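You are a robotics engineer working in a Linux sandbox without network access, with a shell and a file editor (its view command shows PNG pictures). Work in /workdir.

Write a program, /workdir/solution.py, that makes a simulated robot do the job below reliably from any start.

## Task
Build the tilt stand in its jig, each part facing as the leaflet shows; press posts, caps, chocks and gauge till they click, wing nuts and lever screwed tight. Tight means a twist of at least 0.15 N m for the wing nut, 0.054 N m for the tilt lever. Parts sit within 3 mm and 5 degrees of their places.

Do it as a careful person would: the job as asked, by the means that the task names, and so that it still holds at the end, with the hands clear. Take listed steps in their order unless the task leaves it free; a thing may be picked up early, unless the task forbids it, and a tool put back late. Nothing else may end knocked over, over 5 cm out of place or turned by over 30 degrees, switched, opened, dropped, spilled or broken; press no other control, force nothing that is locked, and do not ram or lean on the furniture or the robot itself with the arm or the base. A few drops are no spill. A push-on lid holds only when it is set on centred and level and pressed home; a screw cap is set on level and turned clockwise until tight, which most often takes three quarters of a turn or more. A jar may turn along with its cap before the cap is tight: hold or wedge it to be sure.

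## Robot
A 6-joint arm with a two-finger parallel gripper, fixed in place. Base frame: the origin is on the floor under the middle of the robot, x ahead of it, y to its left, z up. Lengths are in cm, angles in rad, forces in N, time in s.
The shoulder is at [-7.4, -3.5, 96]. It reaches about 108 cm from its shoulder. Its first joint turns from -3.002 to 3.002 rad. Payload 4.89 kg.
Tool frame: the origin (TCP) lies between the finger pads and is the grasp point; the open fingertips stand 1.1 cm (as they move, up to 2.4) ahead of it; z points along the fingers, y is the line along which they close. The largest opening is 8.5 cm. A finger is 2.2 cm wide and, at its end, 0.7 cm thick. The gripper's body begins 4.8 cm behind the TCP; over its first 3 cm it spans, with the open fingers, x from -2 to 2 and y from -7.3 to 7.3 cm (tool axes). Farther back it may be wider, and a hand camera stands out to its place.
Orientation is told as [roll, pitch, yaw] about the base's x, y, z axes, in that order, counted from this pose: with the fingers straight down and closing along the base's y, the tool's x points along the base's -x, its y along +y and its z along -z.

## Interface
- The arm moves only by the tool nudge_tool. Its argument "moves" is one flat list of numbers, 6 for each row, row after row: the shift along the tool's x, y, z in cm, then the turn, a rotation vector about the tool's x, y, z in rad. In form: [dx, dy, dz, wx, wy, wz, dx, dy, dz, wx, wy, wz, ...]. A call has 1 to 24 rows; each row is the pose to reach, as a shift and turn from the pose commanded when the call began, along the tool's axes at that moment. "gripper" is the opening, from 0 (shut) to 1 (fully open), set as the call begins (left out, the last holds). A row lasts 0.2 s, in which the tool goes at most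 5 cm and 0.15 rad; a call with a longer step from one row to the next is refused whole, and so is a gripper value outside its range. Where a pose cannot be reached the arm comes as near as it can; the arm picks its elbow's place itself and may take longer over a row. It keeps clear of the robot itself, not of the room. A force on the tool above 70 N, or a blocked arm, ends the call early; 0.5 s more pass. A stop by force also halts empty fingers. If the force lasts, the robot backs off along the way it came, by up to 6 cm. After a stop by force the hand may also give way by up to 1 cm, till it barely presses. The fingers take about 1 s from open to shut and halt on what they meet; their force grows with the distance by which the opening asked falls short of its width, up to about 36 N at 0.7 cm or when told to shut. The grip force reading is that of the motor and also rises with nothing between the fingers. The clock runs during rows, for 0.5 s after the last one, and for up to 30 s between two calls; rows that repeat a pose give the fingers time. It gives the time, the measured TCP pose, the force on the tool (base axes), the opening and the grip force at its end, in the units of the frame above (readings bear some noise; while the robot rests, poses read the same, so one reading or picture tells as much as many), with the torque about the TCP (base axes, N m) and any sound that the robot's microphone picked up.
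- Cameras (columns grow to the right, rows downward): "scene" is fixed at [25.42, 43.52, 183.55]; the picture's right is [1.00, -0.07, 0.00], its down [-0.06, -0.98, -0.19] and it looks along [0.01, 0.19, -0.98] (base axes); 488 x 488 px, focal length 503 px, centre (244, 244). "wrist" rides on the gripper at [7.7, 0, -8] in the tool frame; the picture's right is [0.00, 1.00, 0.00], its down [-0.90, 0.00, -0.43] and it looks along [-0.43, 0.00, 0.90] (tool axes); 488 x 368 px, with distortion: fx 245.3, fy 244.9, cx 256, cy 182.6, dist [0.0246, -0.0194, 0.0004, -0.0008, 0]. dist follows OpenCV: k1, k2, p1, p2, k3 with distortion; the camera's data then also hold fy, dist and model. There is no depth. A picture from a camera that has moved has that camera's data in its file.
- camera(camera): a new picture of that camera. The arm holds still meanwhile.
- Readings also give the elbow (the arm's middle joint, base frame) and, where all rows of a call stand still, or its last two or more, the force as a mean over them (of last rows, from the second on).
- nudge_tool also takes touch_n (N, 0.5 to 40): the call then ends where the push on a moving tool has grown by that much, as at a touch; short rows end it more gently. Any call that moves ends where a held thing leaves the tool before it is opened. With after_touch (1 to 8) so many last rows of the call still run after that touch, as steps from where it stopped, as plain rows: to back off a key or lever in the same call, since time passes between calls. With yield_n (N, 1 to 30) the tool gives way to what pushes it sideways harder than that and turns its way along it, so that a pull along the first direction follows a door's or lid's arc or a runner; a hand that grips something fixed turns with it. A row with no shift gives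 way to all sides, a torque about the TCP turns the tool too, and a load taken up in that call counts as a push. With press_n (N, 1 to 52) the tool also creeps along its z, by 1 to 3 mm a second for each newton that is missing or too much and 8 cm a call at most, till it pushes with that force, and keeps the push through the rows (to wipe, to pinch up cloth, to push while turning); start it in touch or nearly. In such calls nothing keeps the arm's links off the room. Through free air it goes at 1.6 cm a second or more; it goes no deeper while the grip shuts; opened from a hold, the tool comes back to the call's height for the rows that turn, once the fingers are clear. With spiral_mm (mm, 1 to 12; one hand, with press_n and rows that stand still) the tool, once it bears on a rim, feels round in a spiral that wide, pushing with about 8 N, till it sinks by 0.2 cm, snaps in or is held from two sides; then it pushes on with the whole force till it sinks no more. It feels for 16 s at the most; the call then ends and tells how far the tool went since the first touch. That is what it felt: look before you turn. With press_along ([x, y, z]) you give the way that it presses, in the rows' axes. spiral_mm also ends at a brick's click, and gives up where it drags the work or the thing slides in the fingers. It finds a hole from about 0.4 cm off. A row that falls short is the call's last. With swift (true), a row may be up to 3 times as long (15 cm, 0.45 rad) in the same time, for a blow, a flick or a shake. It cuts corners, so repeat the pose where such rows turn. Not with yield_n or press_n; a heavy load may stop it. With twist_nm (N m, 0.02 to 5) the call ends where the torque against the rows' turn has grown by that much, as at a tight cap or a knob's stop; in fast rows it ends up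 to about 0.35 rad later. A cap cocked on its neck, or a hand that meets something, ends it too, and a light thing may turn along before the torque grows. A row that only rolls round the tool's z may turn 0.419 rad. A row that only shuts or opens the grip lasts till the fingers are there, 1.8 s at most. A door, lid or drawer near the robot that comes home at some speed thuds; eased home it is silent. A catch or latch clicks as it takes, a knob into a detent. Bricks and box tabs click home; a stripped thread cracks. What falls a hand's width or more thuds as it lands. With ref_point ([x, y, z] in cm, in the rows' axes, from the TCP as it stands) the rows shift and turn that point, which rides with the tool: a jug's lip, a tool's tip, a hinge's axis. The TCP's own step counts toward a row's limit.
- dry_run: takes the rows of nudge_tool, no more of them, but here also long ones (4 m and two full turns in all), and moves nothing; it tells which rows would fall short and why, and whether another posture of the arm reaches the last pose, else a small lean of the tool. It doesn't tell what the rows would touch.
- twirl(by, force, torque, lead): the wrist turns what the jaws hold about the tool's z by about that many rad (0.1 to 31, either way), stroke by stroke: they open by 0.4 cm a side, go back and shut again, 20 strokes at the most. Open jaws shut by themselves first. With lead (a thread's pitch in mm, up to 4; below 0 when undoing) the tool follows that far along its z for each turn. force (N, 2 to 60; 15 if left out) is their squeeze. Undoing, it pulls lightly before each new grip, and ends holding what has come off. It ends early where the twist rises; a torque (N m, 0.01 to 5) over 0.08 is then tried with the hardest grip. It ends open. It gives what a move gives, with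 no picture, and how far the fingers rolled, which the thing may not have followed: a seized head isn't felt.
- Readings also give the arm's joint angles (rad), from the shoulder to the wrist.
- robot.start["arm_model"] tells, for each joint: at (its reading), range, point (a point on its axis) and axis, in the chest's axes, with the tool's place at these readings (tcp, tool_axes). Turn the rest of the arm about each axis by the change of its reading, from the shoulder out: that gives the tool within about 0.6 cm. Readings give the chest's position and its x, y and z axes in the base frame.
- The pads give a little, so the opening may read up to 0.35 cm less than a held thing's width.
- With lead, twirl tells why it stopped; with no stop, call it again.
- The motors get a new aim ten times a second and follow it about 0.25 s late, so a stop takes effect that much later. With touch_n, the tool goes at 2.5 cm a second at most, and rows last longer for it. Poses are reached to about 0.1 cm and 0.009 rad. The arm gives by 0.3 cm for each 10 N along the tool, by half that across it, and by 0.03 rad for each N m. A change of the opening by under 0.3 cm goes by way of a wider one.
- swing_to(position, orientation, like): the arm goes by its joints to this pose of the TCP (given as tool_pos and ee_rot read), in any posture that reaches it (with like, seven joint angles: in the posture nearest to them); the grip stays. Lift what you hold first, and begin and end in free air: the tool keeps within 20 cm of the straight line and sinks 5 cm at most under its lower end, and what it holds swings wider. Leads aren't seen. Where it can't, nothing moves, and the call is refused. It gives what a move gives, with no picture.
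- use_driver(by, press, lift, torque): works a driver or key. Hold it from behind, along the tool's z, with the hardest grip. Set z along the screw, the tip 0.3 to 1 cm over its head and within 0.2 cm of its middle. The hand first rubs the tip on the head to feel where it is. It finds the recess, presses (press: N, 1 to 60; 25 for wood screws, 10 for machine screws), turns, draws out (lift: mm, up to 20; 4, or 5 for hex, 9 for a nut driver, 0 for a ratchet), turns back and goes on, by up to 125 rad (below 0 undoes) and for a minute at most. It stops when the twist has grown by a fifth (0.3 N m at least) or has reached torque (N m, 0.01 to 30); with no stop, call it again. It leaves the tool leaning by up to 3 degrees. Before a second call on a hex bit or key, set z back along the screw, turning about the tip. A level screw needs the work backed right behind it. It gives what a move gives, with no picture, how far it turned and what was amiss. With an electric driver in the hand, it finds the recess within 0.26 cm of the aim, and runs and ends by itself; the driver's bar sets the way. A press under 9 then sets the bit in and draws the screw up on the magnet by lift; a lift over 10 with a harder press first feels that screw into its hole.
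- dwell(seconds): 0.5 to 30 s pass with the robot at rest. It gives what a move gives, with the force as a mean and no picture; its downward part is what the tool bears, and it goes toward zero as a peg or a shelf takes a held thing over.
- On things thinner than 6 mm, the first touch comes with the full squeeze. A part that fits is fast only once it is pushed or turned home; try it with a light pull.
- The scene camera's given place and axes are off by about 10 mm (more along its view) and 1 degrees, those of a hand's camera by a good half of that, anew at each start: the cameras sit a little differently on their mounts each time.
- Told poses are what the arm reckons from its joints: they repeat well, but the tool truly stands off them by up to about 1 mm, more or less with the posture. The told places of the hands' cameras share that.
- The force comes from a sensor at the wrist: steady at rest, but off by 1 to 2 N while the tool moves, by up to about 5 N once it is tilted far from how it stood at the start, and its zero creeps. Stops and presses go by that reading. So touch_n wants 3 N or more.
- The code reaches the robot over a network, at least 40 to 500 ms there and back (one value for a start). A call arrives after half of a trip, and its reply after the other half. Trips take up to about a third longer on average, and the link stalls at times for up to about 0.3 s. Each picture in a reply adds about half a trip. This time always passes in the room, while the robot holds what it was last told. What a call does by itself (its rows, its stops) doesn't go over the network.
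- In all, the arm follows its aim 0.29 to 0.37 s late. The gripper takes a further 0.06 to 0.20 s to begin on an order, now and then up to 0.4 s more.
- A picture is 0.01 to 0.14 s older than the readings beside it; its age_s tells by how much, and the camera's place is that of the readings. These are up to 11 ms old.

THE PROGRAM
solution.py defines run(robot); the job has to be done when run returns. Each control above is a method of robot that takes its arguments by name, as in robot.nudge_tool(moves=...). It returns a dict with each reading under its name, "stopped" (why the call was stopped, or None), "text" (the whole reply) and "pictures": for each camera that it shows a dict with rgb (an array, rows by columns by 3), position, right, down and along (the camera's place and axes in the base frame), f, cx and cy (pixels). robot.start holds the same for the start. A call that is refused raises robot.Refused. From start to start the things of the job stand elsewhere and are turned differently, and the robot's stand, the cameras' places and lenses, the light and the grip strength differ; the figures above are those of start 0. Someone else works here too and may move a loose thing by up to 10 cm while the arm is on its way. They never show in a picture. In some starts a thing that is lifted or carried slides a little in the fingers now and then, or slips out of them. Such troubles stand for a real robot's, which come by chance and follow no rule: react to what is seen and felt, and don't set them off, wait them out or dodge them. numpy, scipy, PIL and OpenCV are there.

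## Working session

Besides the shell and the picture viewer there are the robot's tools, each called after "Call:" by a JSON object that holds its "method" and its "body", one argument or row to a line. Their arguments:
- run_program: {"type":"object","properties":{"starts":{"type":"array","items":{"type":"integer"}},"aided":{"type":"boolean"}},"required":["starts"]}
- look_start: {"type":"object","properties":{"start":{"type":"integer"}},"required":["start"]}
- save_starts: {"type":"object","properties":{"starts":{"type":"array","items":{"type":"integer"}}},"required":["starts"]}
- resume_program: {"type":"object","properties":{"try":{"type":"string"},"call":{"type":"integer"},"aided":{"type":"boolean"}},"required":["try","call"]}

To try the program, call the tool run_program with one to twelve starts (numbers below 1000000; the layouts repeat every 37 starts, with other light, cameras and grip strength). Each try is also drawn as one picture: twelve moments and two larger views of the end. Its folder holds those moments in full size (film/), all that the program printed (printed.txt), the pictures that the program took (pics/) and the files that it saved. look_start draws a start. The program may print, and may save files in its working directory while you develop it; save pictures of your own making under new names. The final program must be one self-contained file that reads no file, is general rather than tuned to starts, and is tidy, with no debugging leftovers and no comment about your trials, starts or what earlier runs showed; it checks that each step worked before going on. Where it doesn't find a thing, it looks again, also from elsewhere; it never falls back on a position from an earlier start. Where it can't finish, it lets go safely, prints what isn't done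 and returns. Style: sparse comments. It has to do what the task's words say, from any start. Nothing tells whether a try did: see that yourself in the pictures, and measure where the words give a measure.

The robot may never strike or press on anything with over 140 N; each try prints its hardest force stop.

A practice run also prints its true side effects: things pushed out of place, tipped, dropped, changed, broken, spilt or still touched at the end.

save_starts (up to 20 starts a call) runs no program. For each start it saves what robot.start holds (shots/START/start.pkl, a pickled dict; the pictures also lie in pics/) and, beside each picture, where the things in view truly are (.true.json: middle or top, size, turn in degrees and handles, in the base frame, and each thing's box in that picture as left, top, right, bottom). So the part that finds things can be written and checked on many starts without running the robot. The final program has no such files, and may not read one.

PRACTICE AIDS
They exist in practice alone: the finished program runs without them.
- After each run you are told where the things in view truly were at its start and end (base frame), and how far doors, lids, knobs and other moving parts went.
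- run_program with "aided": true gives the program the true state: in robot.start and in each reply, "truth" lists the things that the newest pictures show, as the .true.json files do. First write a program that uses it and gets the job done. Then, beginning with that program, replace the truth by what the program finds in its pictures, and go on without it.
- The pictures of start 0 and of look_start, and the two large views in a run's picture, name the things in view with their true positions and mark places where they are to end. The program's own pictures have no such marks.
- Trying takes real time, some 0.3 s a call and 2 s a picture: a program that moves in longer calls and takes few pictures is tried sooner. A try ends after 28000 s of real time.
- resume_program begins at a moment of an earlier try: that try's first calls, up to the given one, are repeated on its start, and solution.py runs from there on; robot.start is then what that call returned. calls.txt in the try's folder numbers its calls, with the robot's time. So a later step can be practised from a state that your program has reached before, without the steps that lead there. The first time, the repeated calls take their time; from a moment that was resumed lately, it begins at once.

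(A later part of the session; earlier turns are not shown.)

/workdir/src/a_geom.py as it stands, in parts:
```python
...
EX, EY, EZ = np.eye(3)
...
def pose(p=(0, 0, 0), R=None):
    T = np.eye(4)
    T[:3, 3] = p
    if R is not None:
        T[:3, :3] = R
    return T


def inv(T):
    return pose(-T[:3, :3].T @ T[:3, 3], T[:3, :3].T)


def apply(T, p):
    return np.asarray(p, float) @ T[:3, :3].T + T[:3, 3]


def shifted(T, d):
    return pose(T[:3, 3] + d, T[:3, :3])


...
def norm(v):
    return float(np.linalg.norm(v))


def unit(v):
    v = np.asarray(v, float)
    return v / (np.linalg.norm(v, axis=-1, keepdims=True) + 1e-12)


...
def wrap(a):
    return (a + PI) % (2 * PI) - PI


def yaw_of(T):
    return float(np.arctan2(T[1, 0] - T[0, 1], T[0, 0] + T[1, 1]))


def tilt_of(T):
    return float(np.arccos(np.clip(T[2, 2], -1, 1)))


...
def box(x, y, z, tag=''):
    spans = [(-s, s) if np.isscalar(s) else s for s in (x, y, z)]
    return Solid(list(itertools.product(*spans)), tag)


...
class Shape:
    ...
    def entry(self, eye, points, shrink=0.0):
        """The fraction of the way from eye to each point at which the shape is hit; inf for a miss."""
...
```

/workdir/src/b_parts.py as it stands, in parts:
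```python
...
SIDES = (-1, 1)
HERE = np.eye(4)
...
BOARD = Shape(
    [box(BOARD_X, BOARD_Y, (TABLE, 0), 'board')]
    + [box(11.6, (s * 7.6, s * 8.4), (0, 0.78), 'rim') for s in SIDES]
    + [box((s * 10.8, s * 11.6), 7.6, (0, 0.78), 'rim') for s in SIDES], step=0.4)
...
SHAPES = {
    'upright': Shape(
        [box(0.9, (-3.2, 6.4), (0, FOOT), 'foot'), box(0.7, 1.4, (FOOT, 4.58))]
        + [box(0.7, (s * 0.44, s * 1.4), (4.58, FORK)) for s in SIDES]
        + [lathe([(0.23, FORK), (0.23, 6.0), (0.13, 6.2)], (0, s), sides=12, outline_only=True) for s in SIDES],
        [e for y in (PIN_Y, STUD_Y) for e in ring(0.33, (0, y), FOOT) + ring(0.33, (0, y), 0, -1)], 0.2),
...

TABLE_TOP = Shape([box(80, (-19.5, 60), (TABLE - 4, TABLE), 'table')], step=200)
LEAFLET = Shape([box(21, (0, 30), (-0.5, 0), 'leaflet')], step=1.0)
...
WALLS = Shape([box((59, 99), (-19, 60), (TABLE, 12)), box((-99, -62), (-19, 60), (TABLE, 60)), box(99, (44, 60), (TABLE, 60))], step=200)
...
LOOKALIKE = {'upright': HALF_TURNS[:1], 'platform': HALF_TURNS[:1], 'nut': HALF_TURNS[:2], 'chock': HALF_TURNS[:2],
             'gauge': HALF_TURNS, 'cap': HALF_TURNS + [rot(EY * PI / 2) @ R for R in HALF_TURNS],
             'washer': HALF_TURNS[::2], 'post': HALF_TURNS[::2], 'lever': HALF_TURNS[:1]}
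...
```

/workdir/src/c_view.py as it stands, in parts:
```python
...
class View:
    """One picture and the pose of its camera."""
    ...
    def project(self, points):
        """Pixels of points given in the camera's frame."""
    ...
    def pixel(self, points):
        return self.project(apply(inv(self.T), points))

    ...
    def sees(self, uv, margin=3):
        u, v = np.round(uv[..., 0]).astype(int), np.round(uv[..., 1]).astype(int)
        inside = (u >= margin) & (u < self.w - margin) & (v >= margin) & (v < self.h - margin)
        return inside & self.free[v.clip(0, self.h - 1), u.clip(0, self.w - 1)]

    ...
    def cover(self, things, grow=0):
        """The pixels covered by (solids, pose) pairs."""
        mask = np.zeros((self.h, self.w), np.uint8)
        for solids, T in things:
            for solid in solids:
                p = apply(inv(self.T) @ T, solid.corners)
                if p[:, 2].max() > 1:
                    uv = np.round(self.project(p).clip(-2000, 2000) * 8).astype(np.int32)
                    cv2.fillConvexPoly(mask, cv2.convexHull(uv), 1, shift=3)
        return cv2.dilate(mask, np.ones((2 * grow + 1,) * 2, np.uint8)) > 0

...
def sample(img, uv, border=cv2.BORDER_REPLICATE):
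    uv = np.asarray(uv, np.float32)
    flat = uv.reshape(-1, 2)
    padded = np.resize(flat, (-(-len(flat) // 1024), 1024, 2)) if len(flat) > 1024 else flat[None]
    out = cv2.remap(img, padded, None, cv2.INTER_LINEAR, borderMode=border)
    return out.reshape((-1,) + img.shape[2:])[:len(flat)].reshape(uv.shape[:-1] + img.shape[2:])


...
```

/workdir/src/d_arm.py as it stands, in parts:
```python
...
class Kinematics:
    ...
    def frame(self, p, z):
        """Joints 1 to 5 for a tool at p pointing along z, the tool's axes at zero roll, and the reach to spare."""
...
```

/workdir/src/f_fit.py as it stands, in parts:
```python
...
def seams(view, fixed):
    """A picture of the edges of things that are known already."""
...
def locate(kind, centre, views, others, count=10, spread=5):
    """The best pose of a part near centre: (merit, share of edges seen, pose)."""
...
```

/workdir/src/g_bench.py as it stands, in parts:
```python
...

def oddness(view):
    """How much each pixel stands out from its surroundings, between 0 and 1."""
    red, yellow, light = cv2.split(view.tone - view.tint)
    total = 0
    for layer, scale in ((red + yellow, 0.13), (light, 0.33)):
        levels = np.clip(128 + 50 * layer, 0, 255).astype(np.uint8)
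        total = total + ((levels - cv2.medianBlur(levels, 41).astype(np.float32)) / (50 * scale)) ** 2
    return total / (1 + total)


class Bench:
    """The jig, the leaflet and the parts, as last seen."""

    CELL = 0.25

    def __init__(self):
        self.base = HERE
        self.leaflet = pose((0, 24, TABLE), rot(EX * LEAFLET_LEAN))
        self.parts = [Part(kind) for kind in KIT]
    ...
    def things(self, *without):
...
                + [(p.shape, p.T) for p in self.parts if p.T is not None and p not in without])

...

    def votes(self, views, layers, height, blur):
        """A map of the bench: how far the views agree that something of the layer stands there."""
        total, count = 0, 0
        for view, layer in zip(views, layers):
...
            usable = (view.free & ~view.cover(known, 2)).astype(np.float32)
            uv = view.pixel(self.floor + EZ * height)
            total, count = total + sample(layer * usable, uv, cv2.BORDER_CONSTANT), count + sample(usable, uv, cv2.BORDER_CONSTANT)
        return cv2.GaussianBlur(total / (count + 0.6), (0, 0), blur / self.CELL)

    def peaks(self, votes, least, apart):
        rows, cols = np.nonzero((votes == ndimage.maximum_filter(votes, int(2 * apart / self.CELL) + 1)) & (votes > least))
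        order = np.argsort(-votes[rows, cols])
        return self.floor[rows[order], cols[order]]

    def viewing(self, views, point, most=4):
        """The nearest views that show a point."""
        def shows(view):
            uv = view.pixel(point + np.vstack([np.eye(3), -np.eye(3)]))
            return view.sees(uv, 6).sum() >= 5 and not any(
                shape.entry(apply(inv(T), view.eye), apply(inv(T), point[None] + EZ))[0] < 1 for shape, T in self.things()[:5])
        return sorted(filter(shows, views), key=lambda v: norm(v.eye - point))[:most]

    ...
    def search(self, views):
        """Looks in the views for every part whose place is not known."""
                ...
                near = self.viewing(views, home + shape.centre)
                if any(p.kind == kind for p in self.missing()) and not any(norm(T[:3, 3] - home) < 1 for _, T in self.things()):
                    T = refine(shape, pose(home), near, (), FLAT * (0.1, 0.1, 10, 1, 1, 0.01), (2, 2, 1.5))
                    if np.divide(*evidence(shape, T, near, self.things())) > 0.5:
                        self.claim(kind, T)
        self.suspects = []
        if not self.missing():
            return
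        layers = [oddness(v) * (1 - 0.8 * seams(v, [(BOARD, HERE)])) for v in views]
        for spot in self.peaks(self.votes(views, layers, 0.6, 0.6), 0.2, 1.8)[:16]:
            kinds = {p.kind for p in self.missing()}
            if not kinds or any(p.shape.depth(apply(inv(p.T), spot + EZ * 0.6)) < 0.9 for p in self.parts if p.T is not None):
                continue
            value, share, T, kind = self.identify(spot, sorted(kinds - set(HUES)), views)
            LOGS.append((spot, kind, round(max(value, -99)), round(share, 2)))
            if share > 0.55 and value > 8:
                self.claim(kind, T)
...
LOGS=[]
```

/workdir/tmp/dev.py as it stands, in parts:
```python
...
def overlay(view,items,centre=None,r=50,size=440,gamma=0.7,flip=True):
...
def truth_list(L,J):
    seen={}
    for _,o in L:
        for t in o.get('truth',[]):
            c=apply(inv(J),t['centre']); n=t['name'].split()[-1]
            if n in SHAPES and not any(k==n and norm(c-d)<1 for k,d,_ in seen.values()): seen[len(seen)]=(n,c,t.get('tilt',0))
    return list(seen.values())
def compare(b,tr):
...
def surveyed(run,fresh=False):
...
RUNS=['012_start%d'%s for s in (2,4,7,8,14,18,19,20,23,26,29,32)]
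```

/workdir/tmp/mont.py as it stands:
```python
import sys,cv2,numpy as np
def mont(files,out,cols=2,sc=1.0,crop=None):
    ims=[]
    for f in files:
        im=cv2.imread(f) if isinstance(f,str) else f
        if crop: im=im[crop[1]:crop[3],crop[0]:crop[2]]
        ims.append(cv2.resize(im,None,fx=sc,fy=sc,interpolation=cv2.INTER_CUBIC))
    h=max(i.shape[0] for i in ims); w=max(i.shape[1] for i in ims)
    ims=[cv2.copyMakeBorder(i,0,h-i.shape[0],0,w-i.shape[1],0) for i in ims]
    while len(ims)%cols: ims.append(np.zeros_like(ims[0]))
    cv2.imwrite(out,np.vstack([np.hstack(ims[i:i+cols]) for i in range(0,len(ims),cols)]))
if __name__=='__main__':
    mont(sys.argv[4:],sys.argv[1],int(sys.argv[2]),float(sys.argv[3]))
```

View /workdir/tmp/a.png

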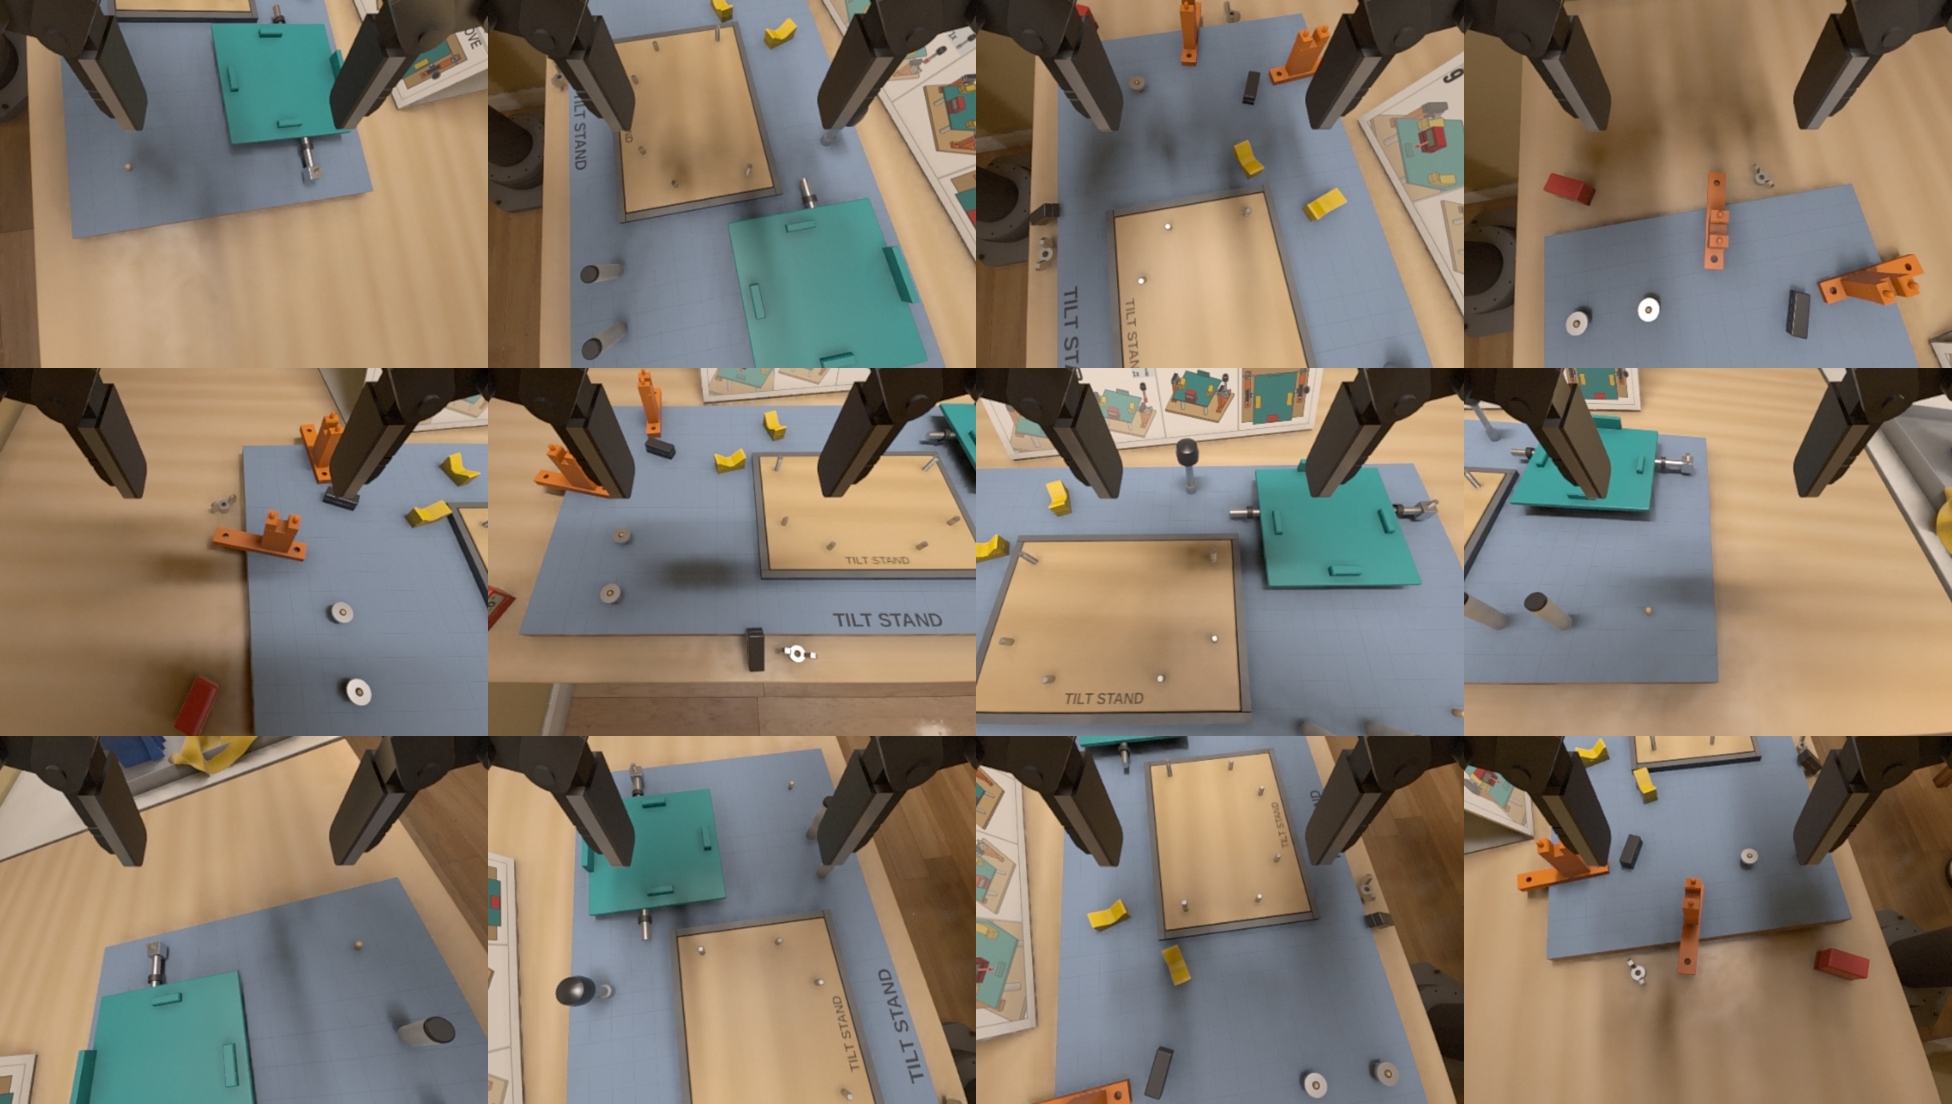

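```bash
cd /workdir && python3 - <<'E'
s=open('/workdir/src/g_bench.py').read()
a=s.index('def oddness'); b=s.index('class Bench')
s=s[:a]+'''def greyness(view):
    """How much each pixel looks like steel or black plastic with a sharp edge near by, between 0 and 1."""
    red, yellow, light = cv2.split(view.tone - view.tint)
    warm = red + yellow
    usual = cv2.medianBlur(np.clip(128 + 50 * light, 0, 255).astype(np.uint8), 41).astype(np.float32) / 50 - 2.56
    grey = np.maximum(np.exp(-((warm - 0.45) / 0.22) ** 2), np.clip(3 * (abs(light - usual) - 0.4), 0, 1))
    gy, gx = np.gradient(cv2.merge([1.5 * warm, light]), axis=(0, 1))
    sharp = cv2.dilate((gx ** 2 + gy ** 2).sum(2), np.ones((7, 7), np.uint8))
    return grey * sharp / (sharp + 0.08 ** 2)


'''+s[b:]
a=s.index('    def votes'); b=s.index('    def peaks')
s=s[:a]+'''    def votes(self, views, layers, height, blur):
        """A map of the bench: how far the views agree that something of the layer stands there."""
        total, count = 0, 0
        known = [([s for s in shape.solids if s.tag not in ('table', 'board', 'base')], T) for shape, T in self.things() if shape is not WALLS]
        for view, layer in zip(views, layers):
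            usable = (view.free & ~view.cover(known, 2) & view.cover([(TABLE_TOP.solids, HERE)], 4)).astype(np.float32)
            points = self.floor + EZ * height
            uv, weight = view.pixel(points), np.minimum(1, (30 / np.linalg.norm(points - view.eye, axis=2)) ** 3)
            total = total + weight * sample(layer * usable, uv, cv2.BORDER_CONSTANT)
            count = count + weight * sample(usable, uv, cv2.BORDER_CONSTANT)
        return cv2.GaussianBlur(total / (count + 0.6), (0, 0), blur / self.CELL)

'''+s[b:]
s=s.replace("layers = [oddness(v) * (1 - 0.8 * seams(v, [(BOARD, HERE)])) for v in views]","layers = [greyness(v) * (1 - 0.8 * seams(v, [(BOARD, HERE)])) for v in views]")
open('/workdir/src/g_bench.py','w').write(s)
s=open('/workdir/src/b_parts.py').read()
s=s.replace("box(80, (-19.5, 60)","box(80, (-18.5, 60)")
open('/workdir/src/b_parts.py','w').write(s)
s=open('/workdir/src/c_view.py').read()
s=s.replace('''                p = apply(inv(self.T) @ T, solid.corners)
                if p[:, 2].max() > 1:
''','''                p = apply(inv(self.T) @ T, solid.corners)
                ahead, behind = p[p[:, 2] > 1], p[p[:, 2] <= 1][:, None]
                if len(ahead):
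                    p = np.vstack([ahead, *(ahead + (behind - ahead) * (1 - ahead[:, 2:]) / (behind - ahead)[..., 2:])])
''').replace("self.project(p).clip(-2000, 2000) * 8","self.project(p) * 8")
open('/workdir/src/c_view.py','w').write(s)
E
cat > tmp/t.py <<'E'
exec(open('/workdir/tmp/dev.py').read())
ims=[]
for r in RUNS:
    e,V,L=surveyed(r); W=[v for v in V if v.tag=='survey']; b=e.bench; tr=truth_list(L,e.arm.frame)
    t0=time.time(); LOGS.clear()
    b.search(W); print(r,round(time.time()-t0,1),compare(b,tr),[(s[:2].tolist(),k,v,float(h)) for s,k,v,h in LOGS])
    for p in b.parts:
        if p.kind in('nut','cap','lever'): p.T=None
    vo=b.votes(W,[greyness(v)*(1-0.8*seams(v,[(BOARD,HERE)])) for v in W],0.6,0.5)
    im=cv2.cvtColor((vo*400).clip(0,255).astype(np.uint8),8)
    for n,c,_ in tr:
        if n in('nut','cap','lever'): cv2.circle(im,(int((c[0]+52)*4),int((c[1]+18.5)*4)),10,(0,255,0))
    ims.append(im[::-1].copy())
mont(ims,'tmp/a.png',3,1.3)
E
time python3 tmp/t.py
```

```text
012_start2 11.5 [] [([-27.25, 15.5], 'cap', 95, 0.82), ([-33.25, 4.0], 'cap', 107, 0.81), ([-19.25, -8.5], 'nut', 125, 0.76), ([14.25, 4.5], 'lever', 7, 0.33), ([-31.0, 13.5], 'nut', 102, 0.77), ([33.0, -3.25], 'lever', 110, 0.77)]
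012_start4 13.2 [] [([-3.25, 12.75], 'cap', 102, 0.88), ([-31.0, -4.75], 'cap', 101, 0.78), ([-24.5, -15.0], 'nut', 105, 0.78), ([14.0, 6.25], 'lever', 6, 0.34), ([-29.5, -18.5], 'nut', -1, 0.29), ([-38.0, 9.75], 'nut', 71, 0.75), ([9.75, -14.75], 'lever', 66, 0.73)]
012_start7 14.0 [] [([-24.25, -16.75], 'cap', 81, 0.7), ([-39.75, -4.75], 'cap', 95, 0.76), ([-17.5, -2.25], 'nut', 110, 0.73), ([14.25, 8.5], 'nut', 6, 0.36), ([-1.0, 10.75], 'nut', 125, 0.77), ([14.25, 13.75], 'lever', 4, 0.33), ([-26.25, 24.0], 'lever', 15, 0.37), ([5.5, -14.5], 'lever', 0, 0.31), ([-35.0, 1.0], 'lever', 8, 0.37), ([2.0, -14.5], 'lever', 81, 0.66)]
012_start8 13.0 [] [([-2.25, -11.25], 'cap', 112, 0.87), ([-26.0, 17.25], 'cap', 87, 0.8), ([-30.75, 3.0], 'nut', 101, 0.78), ([-25.5, 20.5], 'lever', 19, 0.53), ([35.25, -3.5], 'lever', 91, 0.75), ([14.0, 8.0], 'nut', 15, 0.44), ([-35.0, 4.5], 'nut', 84, 0.78)]
012_start14 14.8 [] [([-22.5, 8.75], 'cap', 130, 0.87), ([-12.5, -15.25], 'cap', 85, 0.78), ([14.25, 6.75], 'lever', 0, 0.3), ([-8.75, -15.25], 'nut', 111, 0.78), ([-36.5, 9.75], 'nut', 104, 0.8), ([19.5, 2.5], 'lever', 14, 0.42), ([25.75, 2.5], 'lever', 14, 0.45), ([14.5, 13.0], 'lever', 6, 0.33), ([7.0, 17.25], 'lever', 105, 0.83)]
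012_start18 15.7 ['MISS nut[-39.7  -8.3  -0.9]t0 sus0.0', 'MISS lever[37.5 -7.1 -0.8]t84 sus2.3', 'FALSE nut[20.2  3.1  0.9]'] [([39.75, -7.25], 'lever', 45, 0.52), ([-11.75, 14.0], 'cap', 115, 0.87), ([-19.75, 14.25], 'cap', 87, 0.76), ([14.25, 6.5], 'lever', 10, 0.36), ([21.75, 23.75], 'nut', 38, 0.48), ([-33.5, 11.0], 'nut', 119, 0.84), ([15.25, 23.25], 'lever', 30, 0.46), ([19.25, 2.5], 'nut', 16, 0.72), ([14.25, 13.0], 'lever', 10, 0.37), ([-18.25, 24.5], None, -99, 0.0), ([-39.75, -8.25], 'lever', 2, 0.46), ([-29.0, -18.5], 'lever', -13, 0.25), ([25.75, 2.5], 'lever', 14, 0.44), ([7.25, 22.75], 'lever', 42, 0.52), ([-33.5, -10.0], 'lever', -3, 0.29)]
012_start19 12.2 [] [([-15.75, 1.0], 'cap', 120, 0.85), ([-23.75, 20.5], 'cap', 76, 0.82), ([-13.75, -10.75], 'nut', 125, 0.82), ([14.25, 8.75], 'nut', 7, 0.38), ([14.25, 13.25], 'lever', 15, 0.4), ([-24.5, -15.75], 'nut', 128, 0.79), ([36.5, -18.5], None, -99, 0.0), ([34.75, -14.5], 'lever', 87, 0.81)]
012_start20 12.3 [] [([-27.25, 20.75], 'cap', 75, 0.77), ([-39.75, -8.5], 'cap', 109, 0.83), ([-32.5, 15.25], 'nut', 122, 0.84), ([14.0, 7.0], 'lever', 20, 0.43), ([35.75, -2.75], 'lever', 86, 0.79), ([-38.0, 8.0], 'nut', 109, 0.82)]
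012_start23 12.7 [] [([-15.25, 13.0], 'cap', 89, 0.84), ([-21.5, -4.0], 'cap', 120, 0.85), ([-14.5, -6.0], 'nut', 127, 0.85), ([14.0, 6.25], 'lever', 14, 0.4), ([37.75, -8.0], 'lever', 90, 0.83), ([14.25, 14.0], 'nut', 10, 0.41), ([-26.0, 20.5], 'nut', 87, 0.81)]
012_start26 12.0 ['upright d0.60 dt7'] [([-38.25, 9.0], 'cap', 74, 0.76), ([-11.0, 11.0], 'cap', 104, 0.87), ([-11.0, -12.5], 'nut', 116, 0.81), ([-37.75, 2.75], 'nut', 107, 0.83), ([14.0, 7.25], 'lever', 3, 0.32), ([-29.75, -18.5], 'lever', -17, 0.23), ([21.0, 2.5], 'lever', 19, 0.49), ([14.25, 13.25], 'lever', 10, 0.4), ([12.75, -15.25], 'lever', 103, 0.79)]
012_start29 10.9 [] [([-16.0, 10.25], 'cap', 87, 0.86), ([7.5, 12.75], 'cap', 86, 0.81), ([-9.5, -12.5], 'nut', 102, 0.81), ([-23.75, 1.5], 'nut', 116, 0.83), ([34.25, -16.0], 'lever', 92, 0.81)]
012_start32 12.2 [] [([-4.75, 12.75], 'cap', 106, 0.9), ([-33.75, -15.75], 'cap', 121, 0.87), ([-30.0, 1.25], 'nut', 125, 0.87), ([14.25, 7.25], 'lever', 17, 0.41), ([36.0, -18.5], 'nut', 12, 0.4), ([-8.25, -14.75], 'nut', 110, 0.83), ([31.75, -13.0], 'lever', 114, 0.77)]
real	2m38.929s
user	2m37.397s
sys	0m1.457s
```

View /workdir/tmp/a.png

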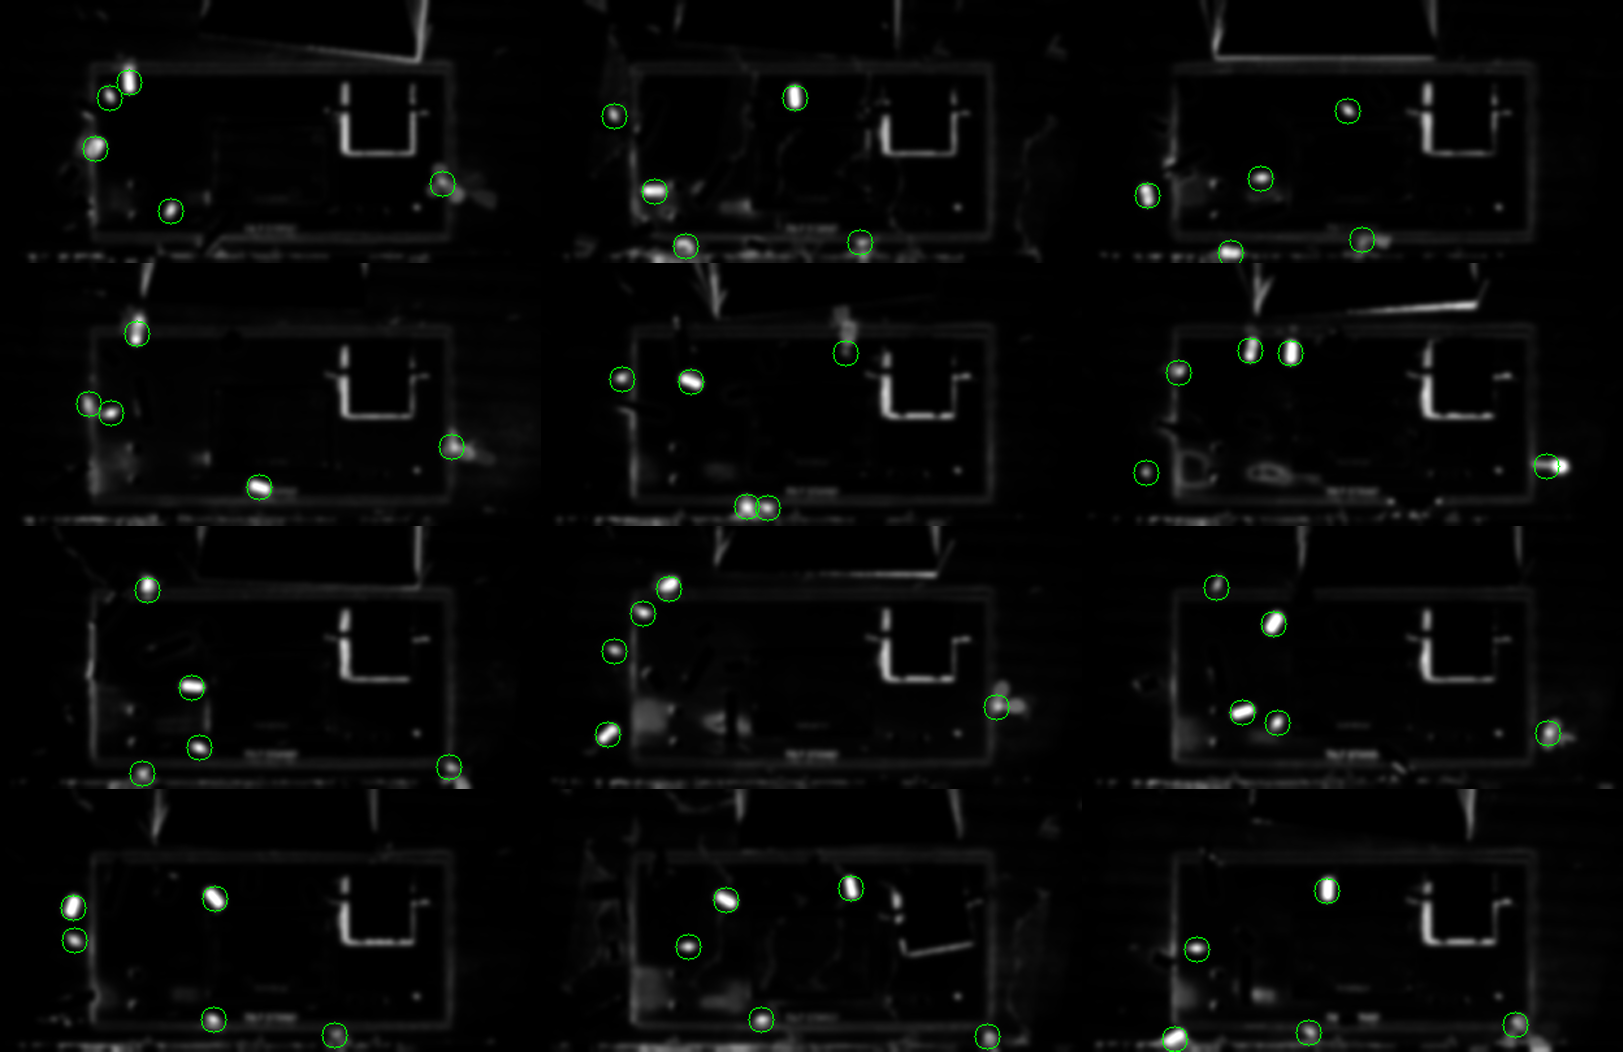

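```bash
cd /workdir && ls src && sed -n 1,200p src/g_bench.py
```

```text
a_geom.py
b_parts.py
c_view.py
d_arm.py
e_jig.py
f_fit.py
g_bench.py
h_plan.py
i_eyes.py
x_dev.py
y_data.py
y_exp.py


# ---------------------------------------------------------------- what lies where

class Part:
    def __init__(self, kind):
        self.kind, self.shape = kind, SHAPES[kind]
        self.T = None
        self.fitted = False

    @property
    def centre(self):
        return apply(self.T, self.shape.centre)


def ground(x, y):
    board = (abs(x) < BOARD_X[1]) & (y > BOARD_Y[0]) & (y < BOARD_Y[1])
    return np.where((abs(x) < 11.6) & (abs(y) < 8.4), BASE_TOP, np.where(board, 0.0, TABLE))


def greyness(view):
    """How much each pixel looks like steel or black plastic with a sharp edge near by, between 0 and 1."""
    red, yellow, light = cv2.split(view.tone - view.tint)
    warm = red + yellow
    usual = cv2.medianBlur(np.clip(128 + 50 * light, 0, 255).astype(np.uint8), 41).astype(np.float32) / 50 - 2.56
    grey = np.maximum(np.exp(-((warm - 0.45) / 0.22) ** 2), np.clip(3 * (abs(light - usual) - 0.4), 0, 1))
    gy, gx = np.gradient(cv2.merge([1.5 * warm, light]), axis=(0, 1))
    sharp = cv2.dilate((gx ** 2 + gy ** 2).sum(2), np.ones((7, 7), np.uint8))
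    return grey * sharp / (sharp + 0.08 ** 2)


class Bench:
    """The jig, the leaflet and the parts, as last seen."""

    CELL = 0.25

    def __init__(self):
        self.base = HERE
        self.leaflet = pose((0, 24, TABLE), rot(EX * LEAFLET_LEAN))
        self.parts = [Part(kind) for kind in KIT]
        self.suspects = []
        x, y = np.meshgrid(np.arange(-52, 52, self.CELL), np.arange(-18.5, 32, self.CELL))
        self.floor = np.stack([x, y, ground(x, y)], -1)

    def things(self, *without):
        return ([(TABLE_TOP, HERE), (BOARD, HERE), (BASE, self.base), (HOLDERS, HERE), (LEAFLET, self.leaflet), (WALLS, HERE)]
                + [(p.shape, p.T) for p in self.parts if p.T is not None and p not in without])

    def missing(self):
        return [p for p in self.parts if p.T is None]

    def find_leaflet(self, views):
        across = np.arange(-20, 21, 2.0)
        sheet = np.array([(x, y, 0) for x in across for y in (0.5, 2, 4, 7)] + [(x, y, 0) for x in (-20.5, 20.5) for y in range(1, 14)])
        beside = np.array([(x, -1.2, 0) for x in across] + [(x, y, 0) for x in (-22, 22) for y in range(1, 14)])
        shifts = np.stack(np.meshgrid(np.arange(-14, 14.1), np.arange(18, 34, 0.7), [TABLE]), -1).reshape(-1, 1, 3)
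        whites = []
        for view in views:
            red, yellow, light = cv2.split(view.tone - view.tint)
            whites.append(cv2.GaussianBlur(((abs(red + yellow - 0.48) < 0.2) & (light > -0.2) & view.free).astype(np.float32), (0, 0), 2))
        best = (-np.inf, None)
        for yaw in np.arange(-0.28, 0.29, 0.04):
            R = rz(yaw) @ rot(EX * LEAFLET_LEAN)
            score = sum(sign * sample(white, view.pixel(points @ R.T + shifts), cv2.BORDER_CONSTANT).mean(1)
                        for view, white in zip(views, whites) for sign, points in ((1, sheet), (-1, beside)))
            if score.max() > best[0]:
                best = (score.max(), pose(shifts[score.argmax(), 0], R))
        self.leaflet = best[1]

    def votes(self, views, layers, height, blur):
        """A map of the bench: how far the views agree that something of the layer stands there."""
        total, count = 0, 0
        known = [([s for s in shape.solids if s.tag not in ('table', 'board', 'base')], T) for shape, T in self.things() if shape is not WALLS]
        for view, layer in zip(views, layers):
            usable = (view.free & ~view.cover(known, 2) & view.cover([(TABLE_TOP.solids, HERE)], 4)).astype(np.float32)
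            points = self.floor + EZ * height
            uv, weight = view.pixel(points), np.minimum(1, (30 / np.linalg.norm(points - view.eye, axis=2)) ** 3)
            total = total + weight * sample(layer * usable, uv, cv2.BORDER_CONSTANT)
            count = count + weight * sample(usable, uv, cv2.BORDER_CONSTANT)
        return cv2.GaussianBlur(total / (count + 0.6), (0, 0), blur / self.CELL)

    def peaks(self, votes, least, apart):
        rows, cols = np.nonzero((votes == ndimage.maximum_filter(votes, int(2 * apart / self.CELL) + 1)) & (votes > least))
        order = np.argsort(-votes[rows, cols])
        return self.floor[rows[order], cols[order]]

    def viewing(self, views, point, most=4):
        """The nearest views that show a point."""
        def shows(view):
            uv = view.pixel(point + np.vstack([np.eye(3), -np.eye(3)]))
            return view.sees(uv, 6).sum() >= 5 and not any(
                shape.entry(apply(inv(T), view.eye), apply(inv(T), point[None] + EZ))[0] < 1 for shape, T in self.things()[:5])
        return sorted(filter(shows, views), key=lambda v: norm(v.eye - point))[:most]

    def identify(self, spot, kinds, views, count=6):
        """The kind of part that fits best at a spot on the bench: (merit, share of edges seen, pose, kind)."""
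        results = [(-np.inf, 0, None, None)]
        for kind in kinds:
            tall = SHAPES[kind].radius > 2.5
            centre = spot + EZ * (2.0 if tall else 0.9)
            near = self.viewing(views, centre)
            if len(near) > 1:
                results.append((*locate(kind, centre, near, self.things(), count, 8 if tall else 6), kind))
        return max(results, key=lambda r: r[0])

    def claim(self, kind, T):
        next(p for p in self.missing() if p.kind == kind).T = T

    def search(self, views):
        """Looks in the views for every part whose place is not known."""
        for kind in [p.kind for p in self.missing() if p.kind in HUES]:
            size = SHAPES[kind].radius
            votes = self.votes(views, [v.colour(kind) for v in views], 2.2 if kind == 'platform' else 0.8, size / 4)
            for spot in self.peaks(votes, 0.12, size)[:4]:
                value, share, T, _ = self.identify(spot, [kind], views)
                if share > 0.4 and value > 0:
                    self.claim(kind, T)
                    break
        for kind, homes in HOMES.items():
            for home in homes:
                shape = SHAPES[kind]
                near = self.viewing(views, home + shape.centre)
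                if any(p.kind == kind for p in self.missing()) and not any(norm(T[:3, 3] - home) < 1 for _, T in self.things()):
                    T = refine(shape, pose(home), near, (), FLAT * (0.1, 0.1, 10, 1, 1, 0.01), (2, 2, 1.5))
                    if np.divide(*evidence(shape, T, near, self.things())) > 0.5:
                        self.claim(kind, T)
        self.suspects = []
        if not self.missing():
            return
        layers = [greyness(v) * (1 - 0.8 * seams(v, [(BOARD, HERE)])) for v in views]
        for spot in self.peaks(self.votes(views, layers, 0.6, 0.6), 0.2, 1.8)[:16]:
            kinds = {p.kind for p in self.missing()}
            if not kinds or any(p.shape.depth(apply(inv(p.T), spot + EZ * 0.6)) < 0.9 for p in self.parts if p.T is not None):
                continue
            value, share, T, kind = self.identify(spot, sorted(kinds - set(HUES)), views)
            LOGS.append((spot, kind, round(max(value, -99)), round(share, 2)))
            if share > 0.55 and value > 8:
                self.claim(kind, T)
            else:
                self.suspects.append(spot)
LOGS=[]
```

```bash
cd /workdir && python3 - <<'E'
s=open('/workdir/src/g_bench.py').read()
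s=s.replace('''if shape is not WALLS]
        for view, layer in zip(views, layers):''','''if shape is not WALLS]
        known += [(LEAFLET.solids, shifted(self.leaflet, (x, -1, 0))) for x in (-1.5, 1.5)]
        known += [(p.shape.solids[:1], shifted(p.T, (x, -0.3, -p.T[2, 3] - 0.5)))
                  for p in self.parts if p.kind == 'platform' and p.T is not None and not p.fitted for x in (-0.5, 0.5)]
        for view, layer in zip(views, layers):''')
s=s.replace("view.cover([(TABLE_TOP.solids, HERE)], 4)","view.cover([(TABLE_TOP.solids, HERE)], 1)")
s=s.replace('''            if len(near) > 1:
                results.append((*locate(kind, centre, near, self.things(), count, 8 if tall else 6), kind))
        return max(results, key=lambda r: r[0])
''','''            if len(near) > 1:
                results.append((*locate(kind, centre, near, self.things(), count, 8 if tall else 6), kind))
        value, share, T, kind = max(results, key=lambda r: r[0])
        if 0.4 < share < 0.68 and value > 10:
            centre = apply(T, SHAPES[kind].centre)
            results.append((*locate(kind, centre, self.viewing(views, centre, 5) or near, self.things(), 2 * count), kind))
        return max(results, key=lambda r: r[0])
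''')
s=s.replace("self.peaks(self.votes(views, layers, 0.6, 0.6), 0.2, 1.8)[:16]","self.peaks(self.votes(views, layers, 0.6, 0.6), 0.12, 1.5)[:20]").replace("share > 0.55 and value > 8","share > 0.6 and value > 30")
open('/workdir/src/g_bench.py','w').write(s)
E
cat > tmp/t2.py <<'E'
exec(open('/workdir/tmp/dev.py').read())
INST=[]
for r in RUNS:
    e,V,L=surveyed(r); b=e.bench
    for tag in dict.fromkeys(v.tag for v in V if v.tag[0]=='{'):
        t=json.loads(tag); n=t['name'].split()[-1]; W=[v for v in V if v.tag==tag]; c=apply(inv(e.arm.frame),t['centre'])
        m,sh,T=locate(n,c,W,b.things()); INST.append((r,n,T,[v.n for v in W],t))
        print(f"{r[9:]} {n} v{len(W)} m{m:.0f} sh{sh:.2f} d{norm(apply(T,SHAPES[n].centre)-c):.2f} t{np.degrees(tilt_of(T)):.0f}/{t['tilt']}",end=' | ')
pickle.dump(INST,open('/workdir/tmp/inst.pkl','wb'))
ims=[]
for r in RUNS:
    e,V,L=surveyed(r)
    for rr,n,T,ns,t in INST:
        if rr==r and ((n=='cap' and t['tilt']>0) or (n=='gauge' and r[9:] in('23','14','20','32'))):
            for v in V:
                if v.n in ns: im=overlay(v,[],apply(T,SHAPES[n].centre),40,200,0.55); cv2.putText(im,f"{r[9:]} t{t['tilt']}",(2,14),0,0.5,(0,255,0)); ims.append(im)
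mont(ims,'tmp/a.png',9)
E
time python3 tmp/t2.py
```

```text
4 gauge v3 m110 sh0.81 d0.12 t0/0 | 4 cap v3 m103 sh0.83 d0.06 t0/0 | 4 nut v3 m94 sh0.74 d0.10 t89/90 | 4 cap v3 m106 sh0.86 d0.05 t0/0 | 14 gauge v3 m79 sh0.73 d0.12 t0/0 | 14 cap v3 m110 sh0.82 d0.17 t0/0 | 14 cap v3 m88 sh0.76 d0.07 t39/38 | 18 cap v3 m114 sh0.84 d0.05 t0/0 | 18 cap v3 m112 sh0.84 d0.11 t1/0 | 18 gauge v3 m135 sh0.80 d0.05 t0/0 | 18 lever v3 m57 sh0.51 d0.33 t89/84 | 19 cap v3 m88 sh0.77 d0.07 t37/39 | 19 cap v3 m120 sh0.87 d0.07 t0/0 | 19 gauge v3 m136 sh0.79 d0.02 t0/0 | 20 cap v3 m118 sh0.87 d0.09 t0/0 | 20 gauge v3 m127 sh0.75 d0.08 t0/0 | 20 cap v3 m67 sh0.67 d0.07 t42/38 | 23 gauge v3 m87 sh0.79 d0.09 t90/90 | 23 cap v3 m114 sh0.85 d0.09 t0/0 | 23 cap v3 m111 sh0.81 d0.16 t0/0 | 26 upright v3 m385 sh0.85 d0.15 t11/11 | 26 cap v3 m93 sh0.76 d0.09 t1/180 | 26 gauge v3 m144 sh0.78 d0.07 t0/0 | 26 cap v3 m103 sh0.78 d0.07 t0/0 | 29 upright v3 m311 sh0.80 d0.14 t90/92 | 29 gauge v3 m99 sh0.77 d0.01 t0/0 | 29 cap v3 m91 sh0.81 d0.12 t0/0 | 29 cap v3 m108 sh0.88 d0.08 t1/0 | 32 gauge v3 m83 sh0.76 d0.20 t0/0 | 32 cap v3 m106 sh0.80 d0.21 t0/90 | 32 nut v3 m104 sh0.77 d0.17 t32/32 | 32 cap v3 m121 sh0.89 d0.19 t0/0 | 
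real	0m13.371s
user	0m13.125s
sys	0m0.516s
```

View /workdir/tmp/a.png

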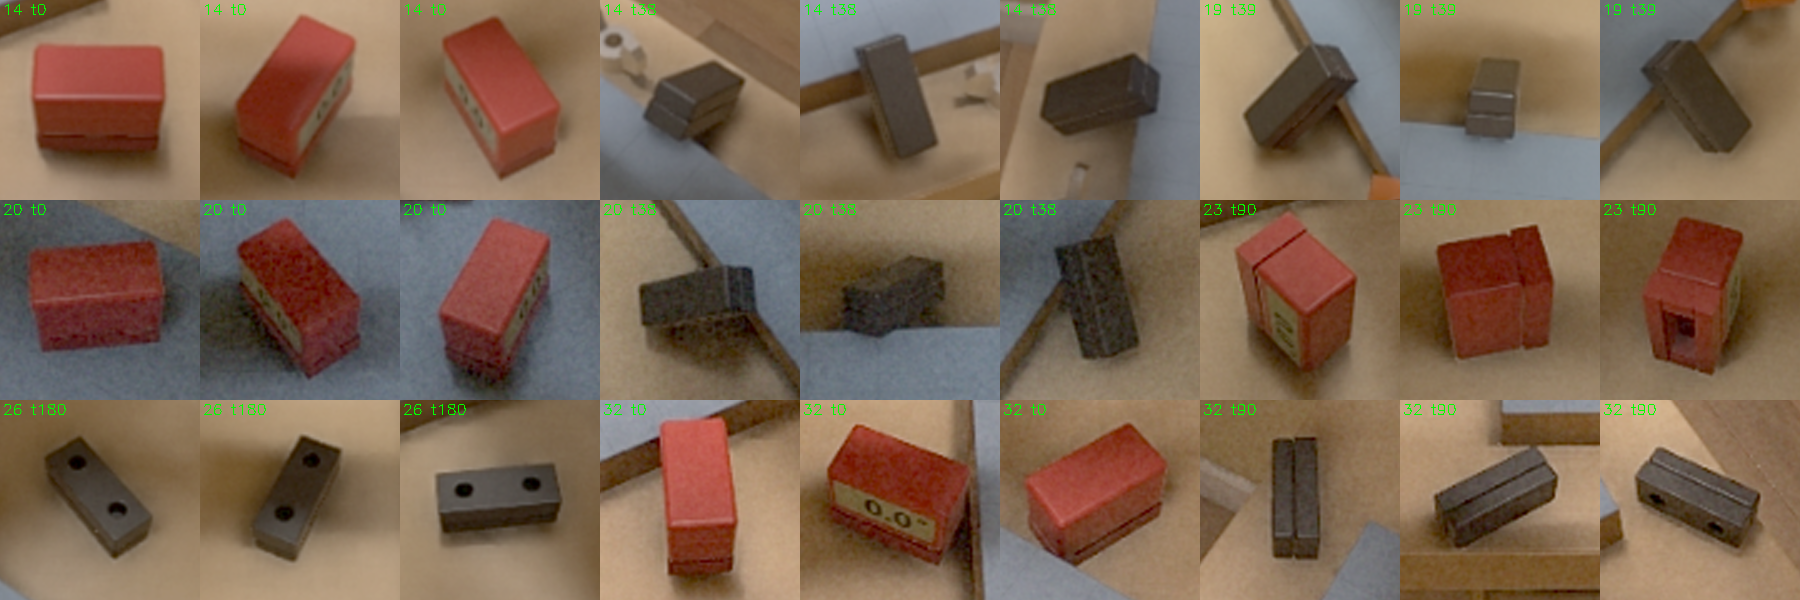

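```bash
cd /workdir && python3 - <<'E'
s=open('/workdir/src/f_fit.py').read()
s+='''

def spots(x, y, z):
    return np.array(list(itertools.product(*map(np.atleast_1d, (x, y, z)))), float)


def seam(x, y):
    return spots(x, y, 0.65), spots(x, y, (0.42, 0.88))


# what tells look-alike poses apart: points on a mark and beside it, the face's normal, the layer of
# View.tone in which the mark is lower, by how much, and its weight
RUN = np.linspace(-1, 1, 7)
MARKS = {
    'cap': [(spots(0.1 * RUN[::3], (-1, 1), 0), spots((-0.48, 0.48), RUN, 0), -EZ, 2, 0.4, 1)]
           + [(*seam(s * 0.69, 1.4 * RUN), s * EX, 2, 0.2, 0.3) for s in SIDES],
    'gauge': [(spots(1.2 * RUN, -0.99, (2.0, 2.3)), spots(1.2 * RUN, -0.99, (0.4, 0.9)), -EY, 0, 0.4, 1),
              (spots(0.9 * RUN, 0, 0), spots(RUN, (-0.7, 0.7), 0), -EZ, 2, 0.3, 0.5)]
             + [(*seam(1.5 * RUN, s * 0.99), s * EY, 2, 0.15, 0.15) for s in SIDES]
             + [(*seam(s * 1.89, 0.7 * RUN), s * EX, 2, 0.15, 0.15) for s in SIDES],
    'post': [(spots(0.1 * RUN[::3], 0.1 * RUN[::3], 0), spots((-0.33, 0.33), (-0.33, 0.33), 0), -EZ, 2, 0.4, 1)],
}


def facing(kind, T, views, others):
    """The look-alike of a pose whose holes, seam and display are where the views show them, and by what lead."""
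    if kind not in MARKS:
        return T, 9
    centre, scores = SHAPES[kind].centre, []
    options = [T @ pose(centre - R @ centre, R) for R in LOOKALIKE[kind]]
    for U in options:
        score = 0.03 * U[2, 2]
        for view, (mark, beside, normal, layer, contrast, weight) in itertools.product(views, MARKS[kind]):
            mark, beside, normal = apply(U, mark), apply(U, beside), U[:3, :3] @ normal
            frontal = unit(view.eye - mark.mean(0)) @ normal
            hidden = any((shape.entry(apply(inv(To), view.eye), apply(inv(To), mark + 0.1 * normal)) < 1).any() for shape, To in others)
            if frontal > 0.15 and not hidden and view.sees(view.pixel(beside)).all():
                on, off = (sample(view.tone, view.pixel(p))[:, layer].mean() for p in (mark, beside))
                score += weight * min(1, 2.5 * (frontal - 0.1)) * (np.clip((off - on) / contrast, 0, 1) - 0.4)
        scores.append(score)
    best = int(np.argmax(scores))
    rivals = [s for s, U in zip(scores, options) if (inv(U) @ options[best])[2, 2] < 0.9 or (kind == 'gauge' and U is not options[best])]
    return options[best], scores[best] - max(rivals)
'''
open('/workdir/src/f_fit.py','w').write(s)
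E
cat > tmp/t2.py <<'E'
exec(open('/workdir/tmp/dev.py').read())
INST=pickle.load(open('/workdir/tmp/inst.pkl','rb')); ims=[]
for r in RUNS:
    e,V,L=surveyed(r)
    for rr,n,T,ns,t in INST:
        if rr!=r: continue
        W=[v for v in V if v.n in ns]
        if n in MARKS:
            U,lead=facing(n,T,W,e.bench.things()); print(f"{r[9:]} {n} t{np.degrees(tilt_of(U)):.0f}/{t['tilt']} dy{np.degrees(wrap(yaw_of(e.arm.frame@U)-np.radians(t['yaw']))):.0f} lead {lead:.2f}",end=' | ')
        if n=='lever':
            ims+=[overlay(v,[(SHAPES[n],T)],apply(T,SHAPES[n].centre),60,400,0.6) for v in W]+[overlay(v,[],apply(T,SHAPES[n].centre),60,400,0.6) for v in W]
mont(ims,'tmp/a.png',3)
E
time python3 tmp/t2.py
```

```text
4 gauge t0/0 dy-0 lead 0.75 | 4 cap t0/0 dy-180 lead 0.32 | 4 cap t0/0 dy-180 lead 0.15 | 14 gauge t0/0 dy0 lead 0.76 | 14 cap t0/0 dy-0 lead 0.30 | 14 cap t39/38 dy1 lead 0.64 | 18 cap t0/0 dy0 lead 0.10 | 18 cap t1/0 dy0 lead 0.13 | 18 gauge t0/0 dy0 lead 0.39 | 19 cap t37/39 dy-1 lead 0.21 | 19 cap t0/0 dy180 lead 0.36 | 19 gauge t0/0 dy-0 lead 0.71 | 20 cap t0/0 dy-0 lead 0.05 | 20 gauge t0/0 dy0 lead 0.68 | 20 cap t42/38 dy174 lead 0.06 | 23 gauge t90/90 dy-17 lead 0.65 | 23 cap t0/0 dy0 lead 0.39 | 23 cap t0/0 dy-180 lead 0.43 | 26 cap t179/180 dy171 lead 0.99 | 26 gauge t0/0 dy1 lead 0.67 | 26 cap t0/0 dy-0 lead 0.12 | 29 gauge t0/0 dy-0 lead 0.74 | 29 cap t0/0 dy0 lead 0.31 | 29 cap t1/0 dy180 lead 0.14 | 32 gauge t0/0 dy-0 lead 0.80 | 32 cap t90/90 dy-178 lead 0.20 | 32 cap t0/0 dy0 lead 0.46 | 
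real	0m2.026s
user	0m2.134s
sys	0m0.279s
```

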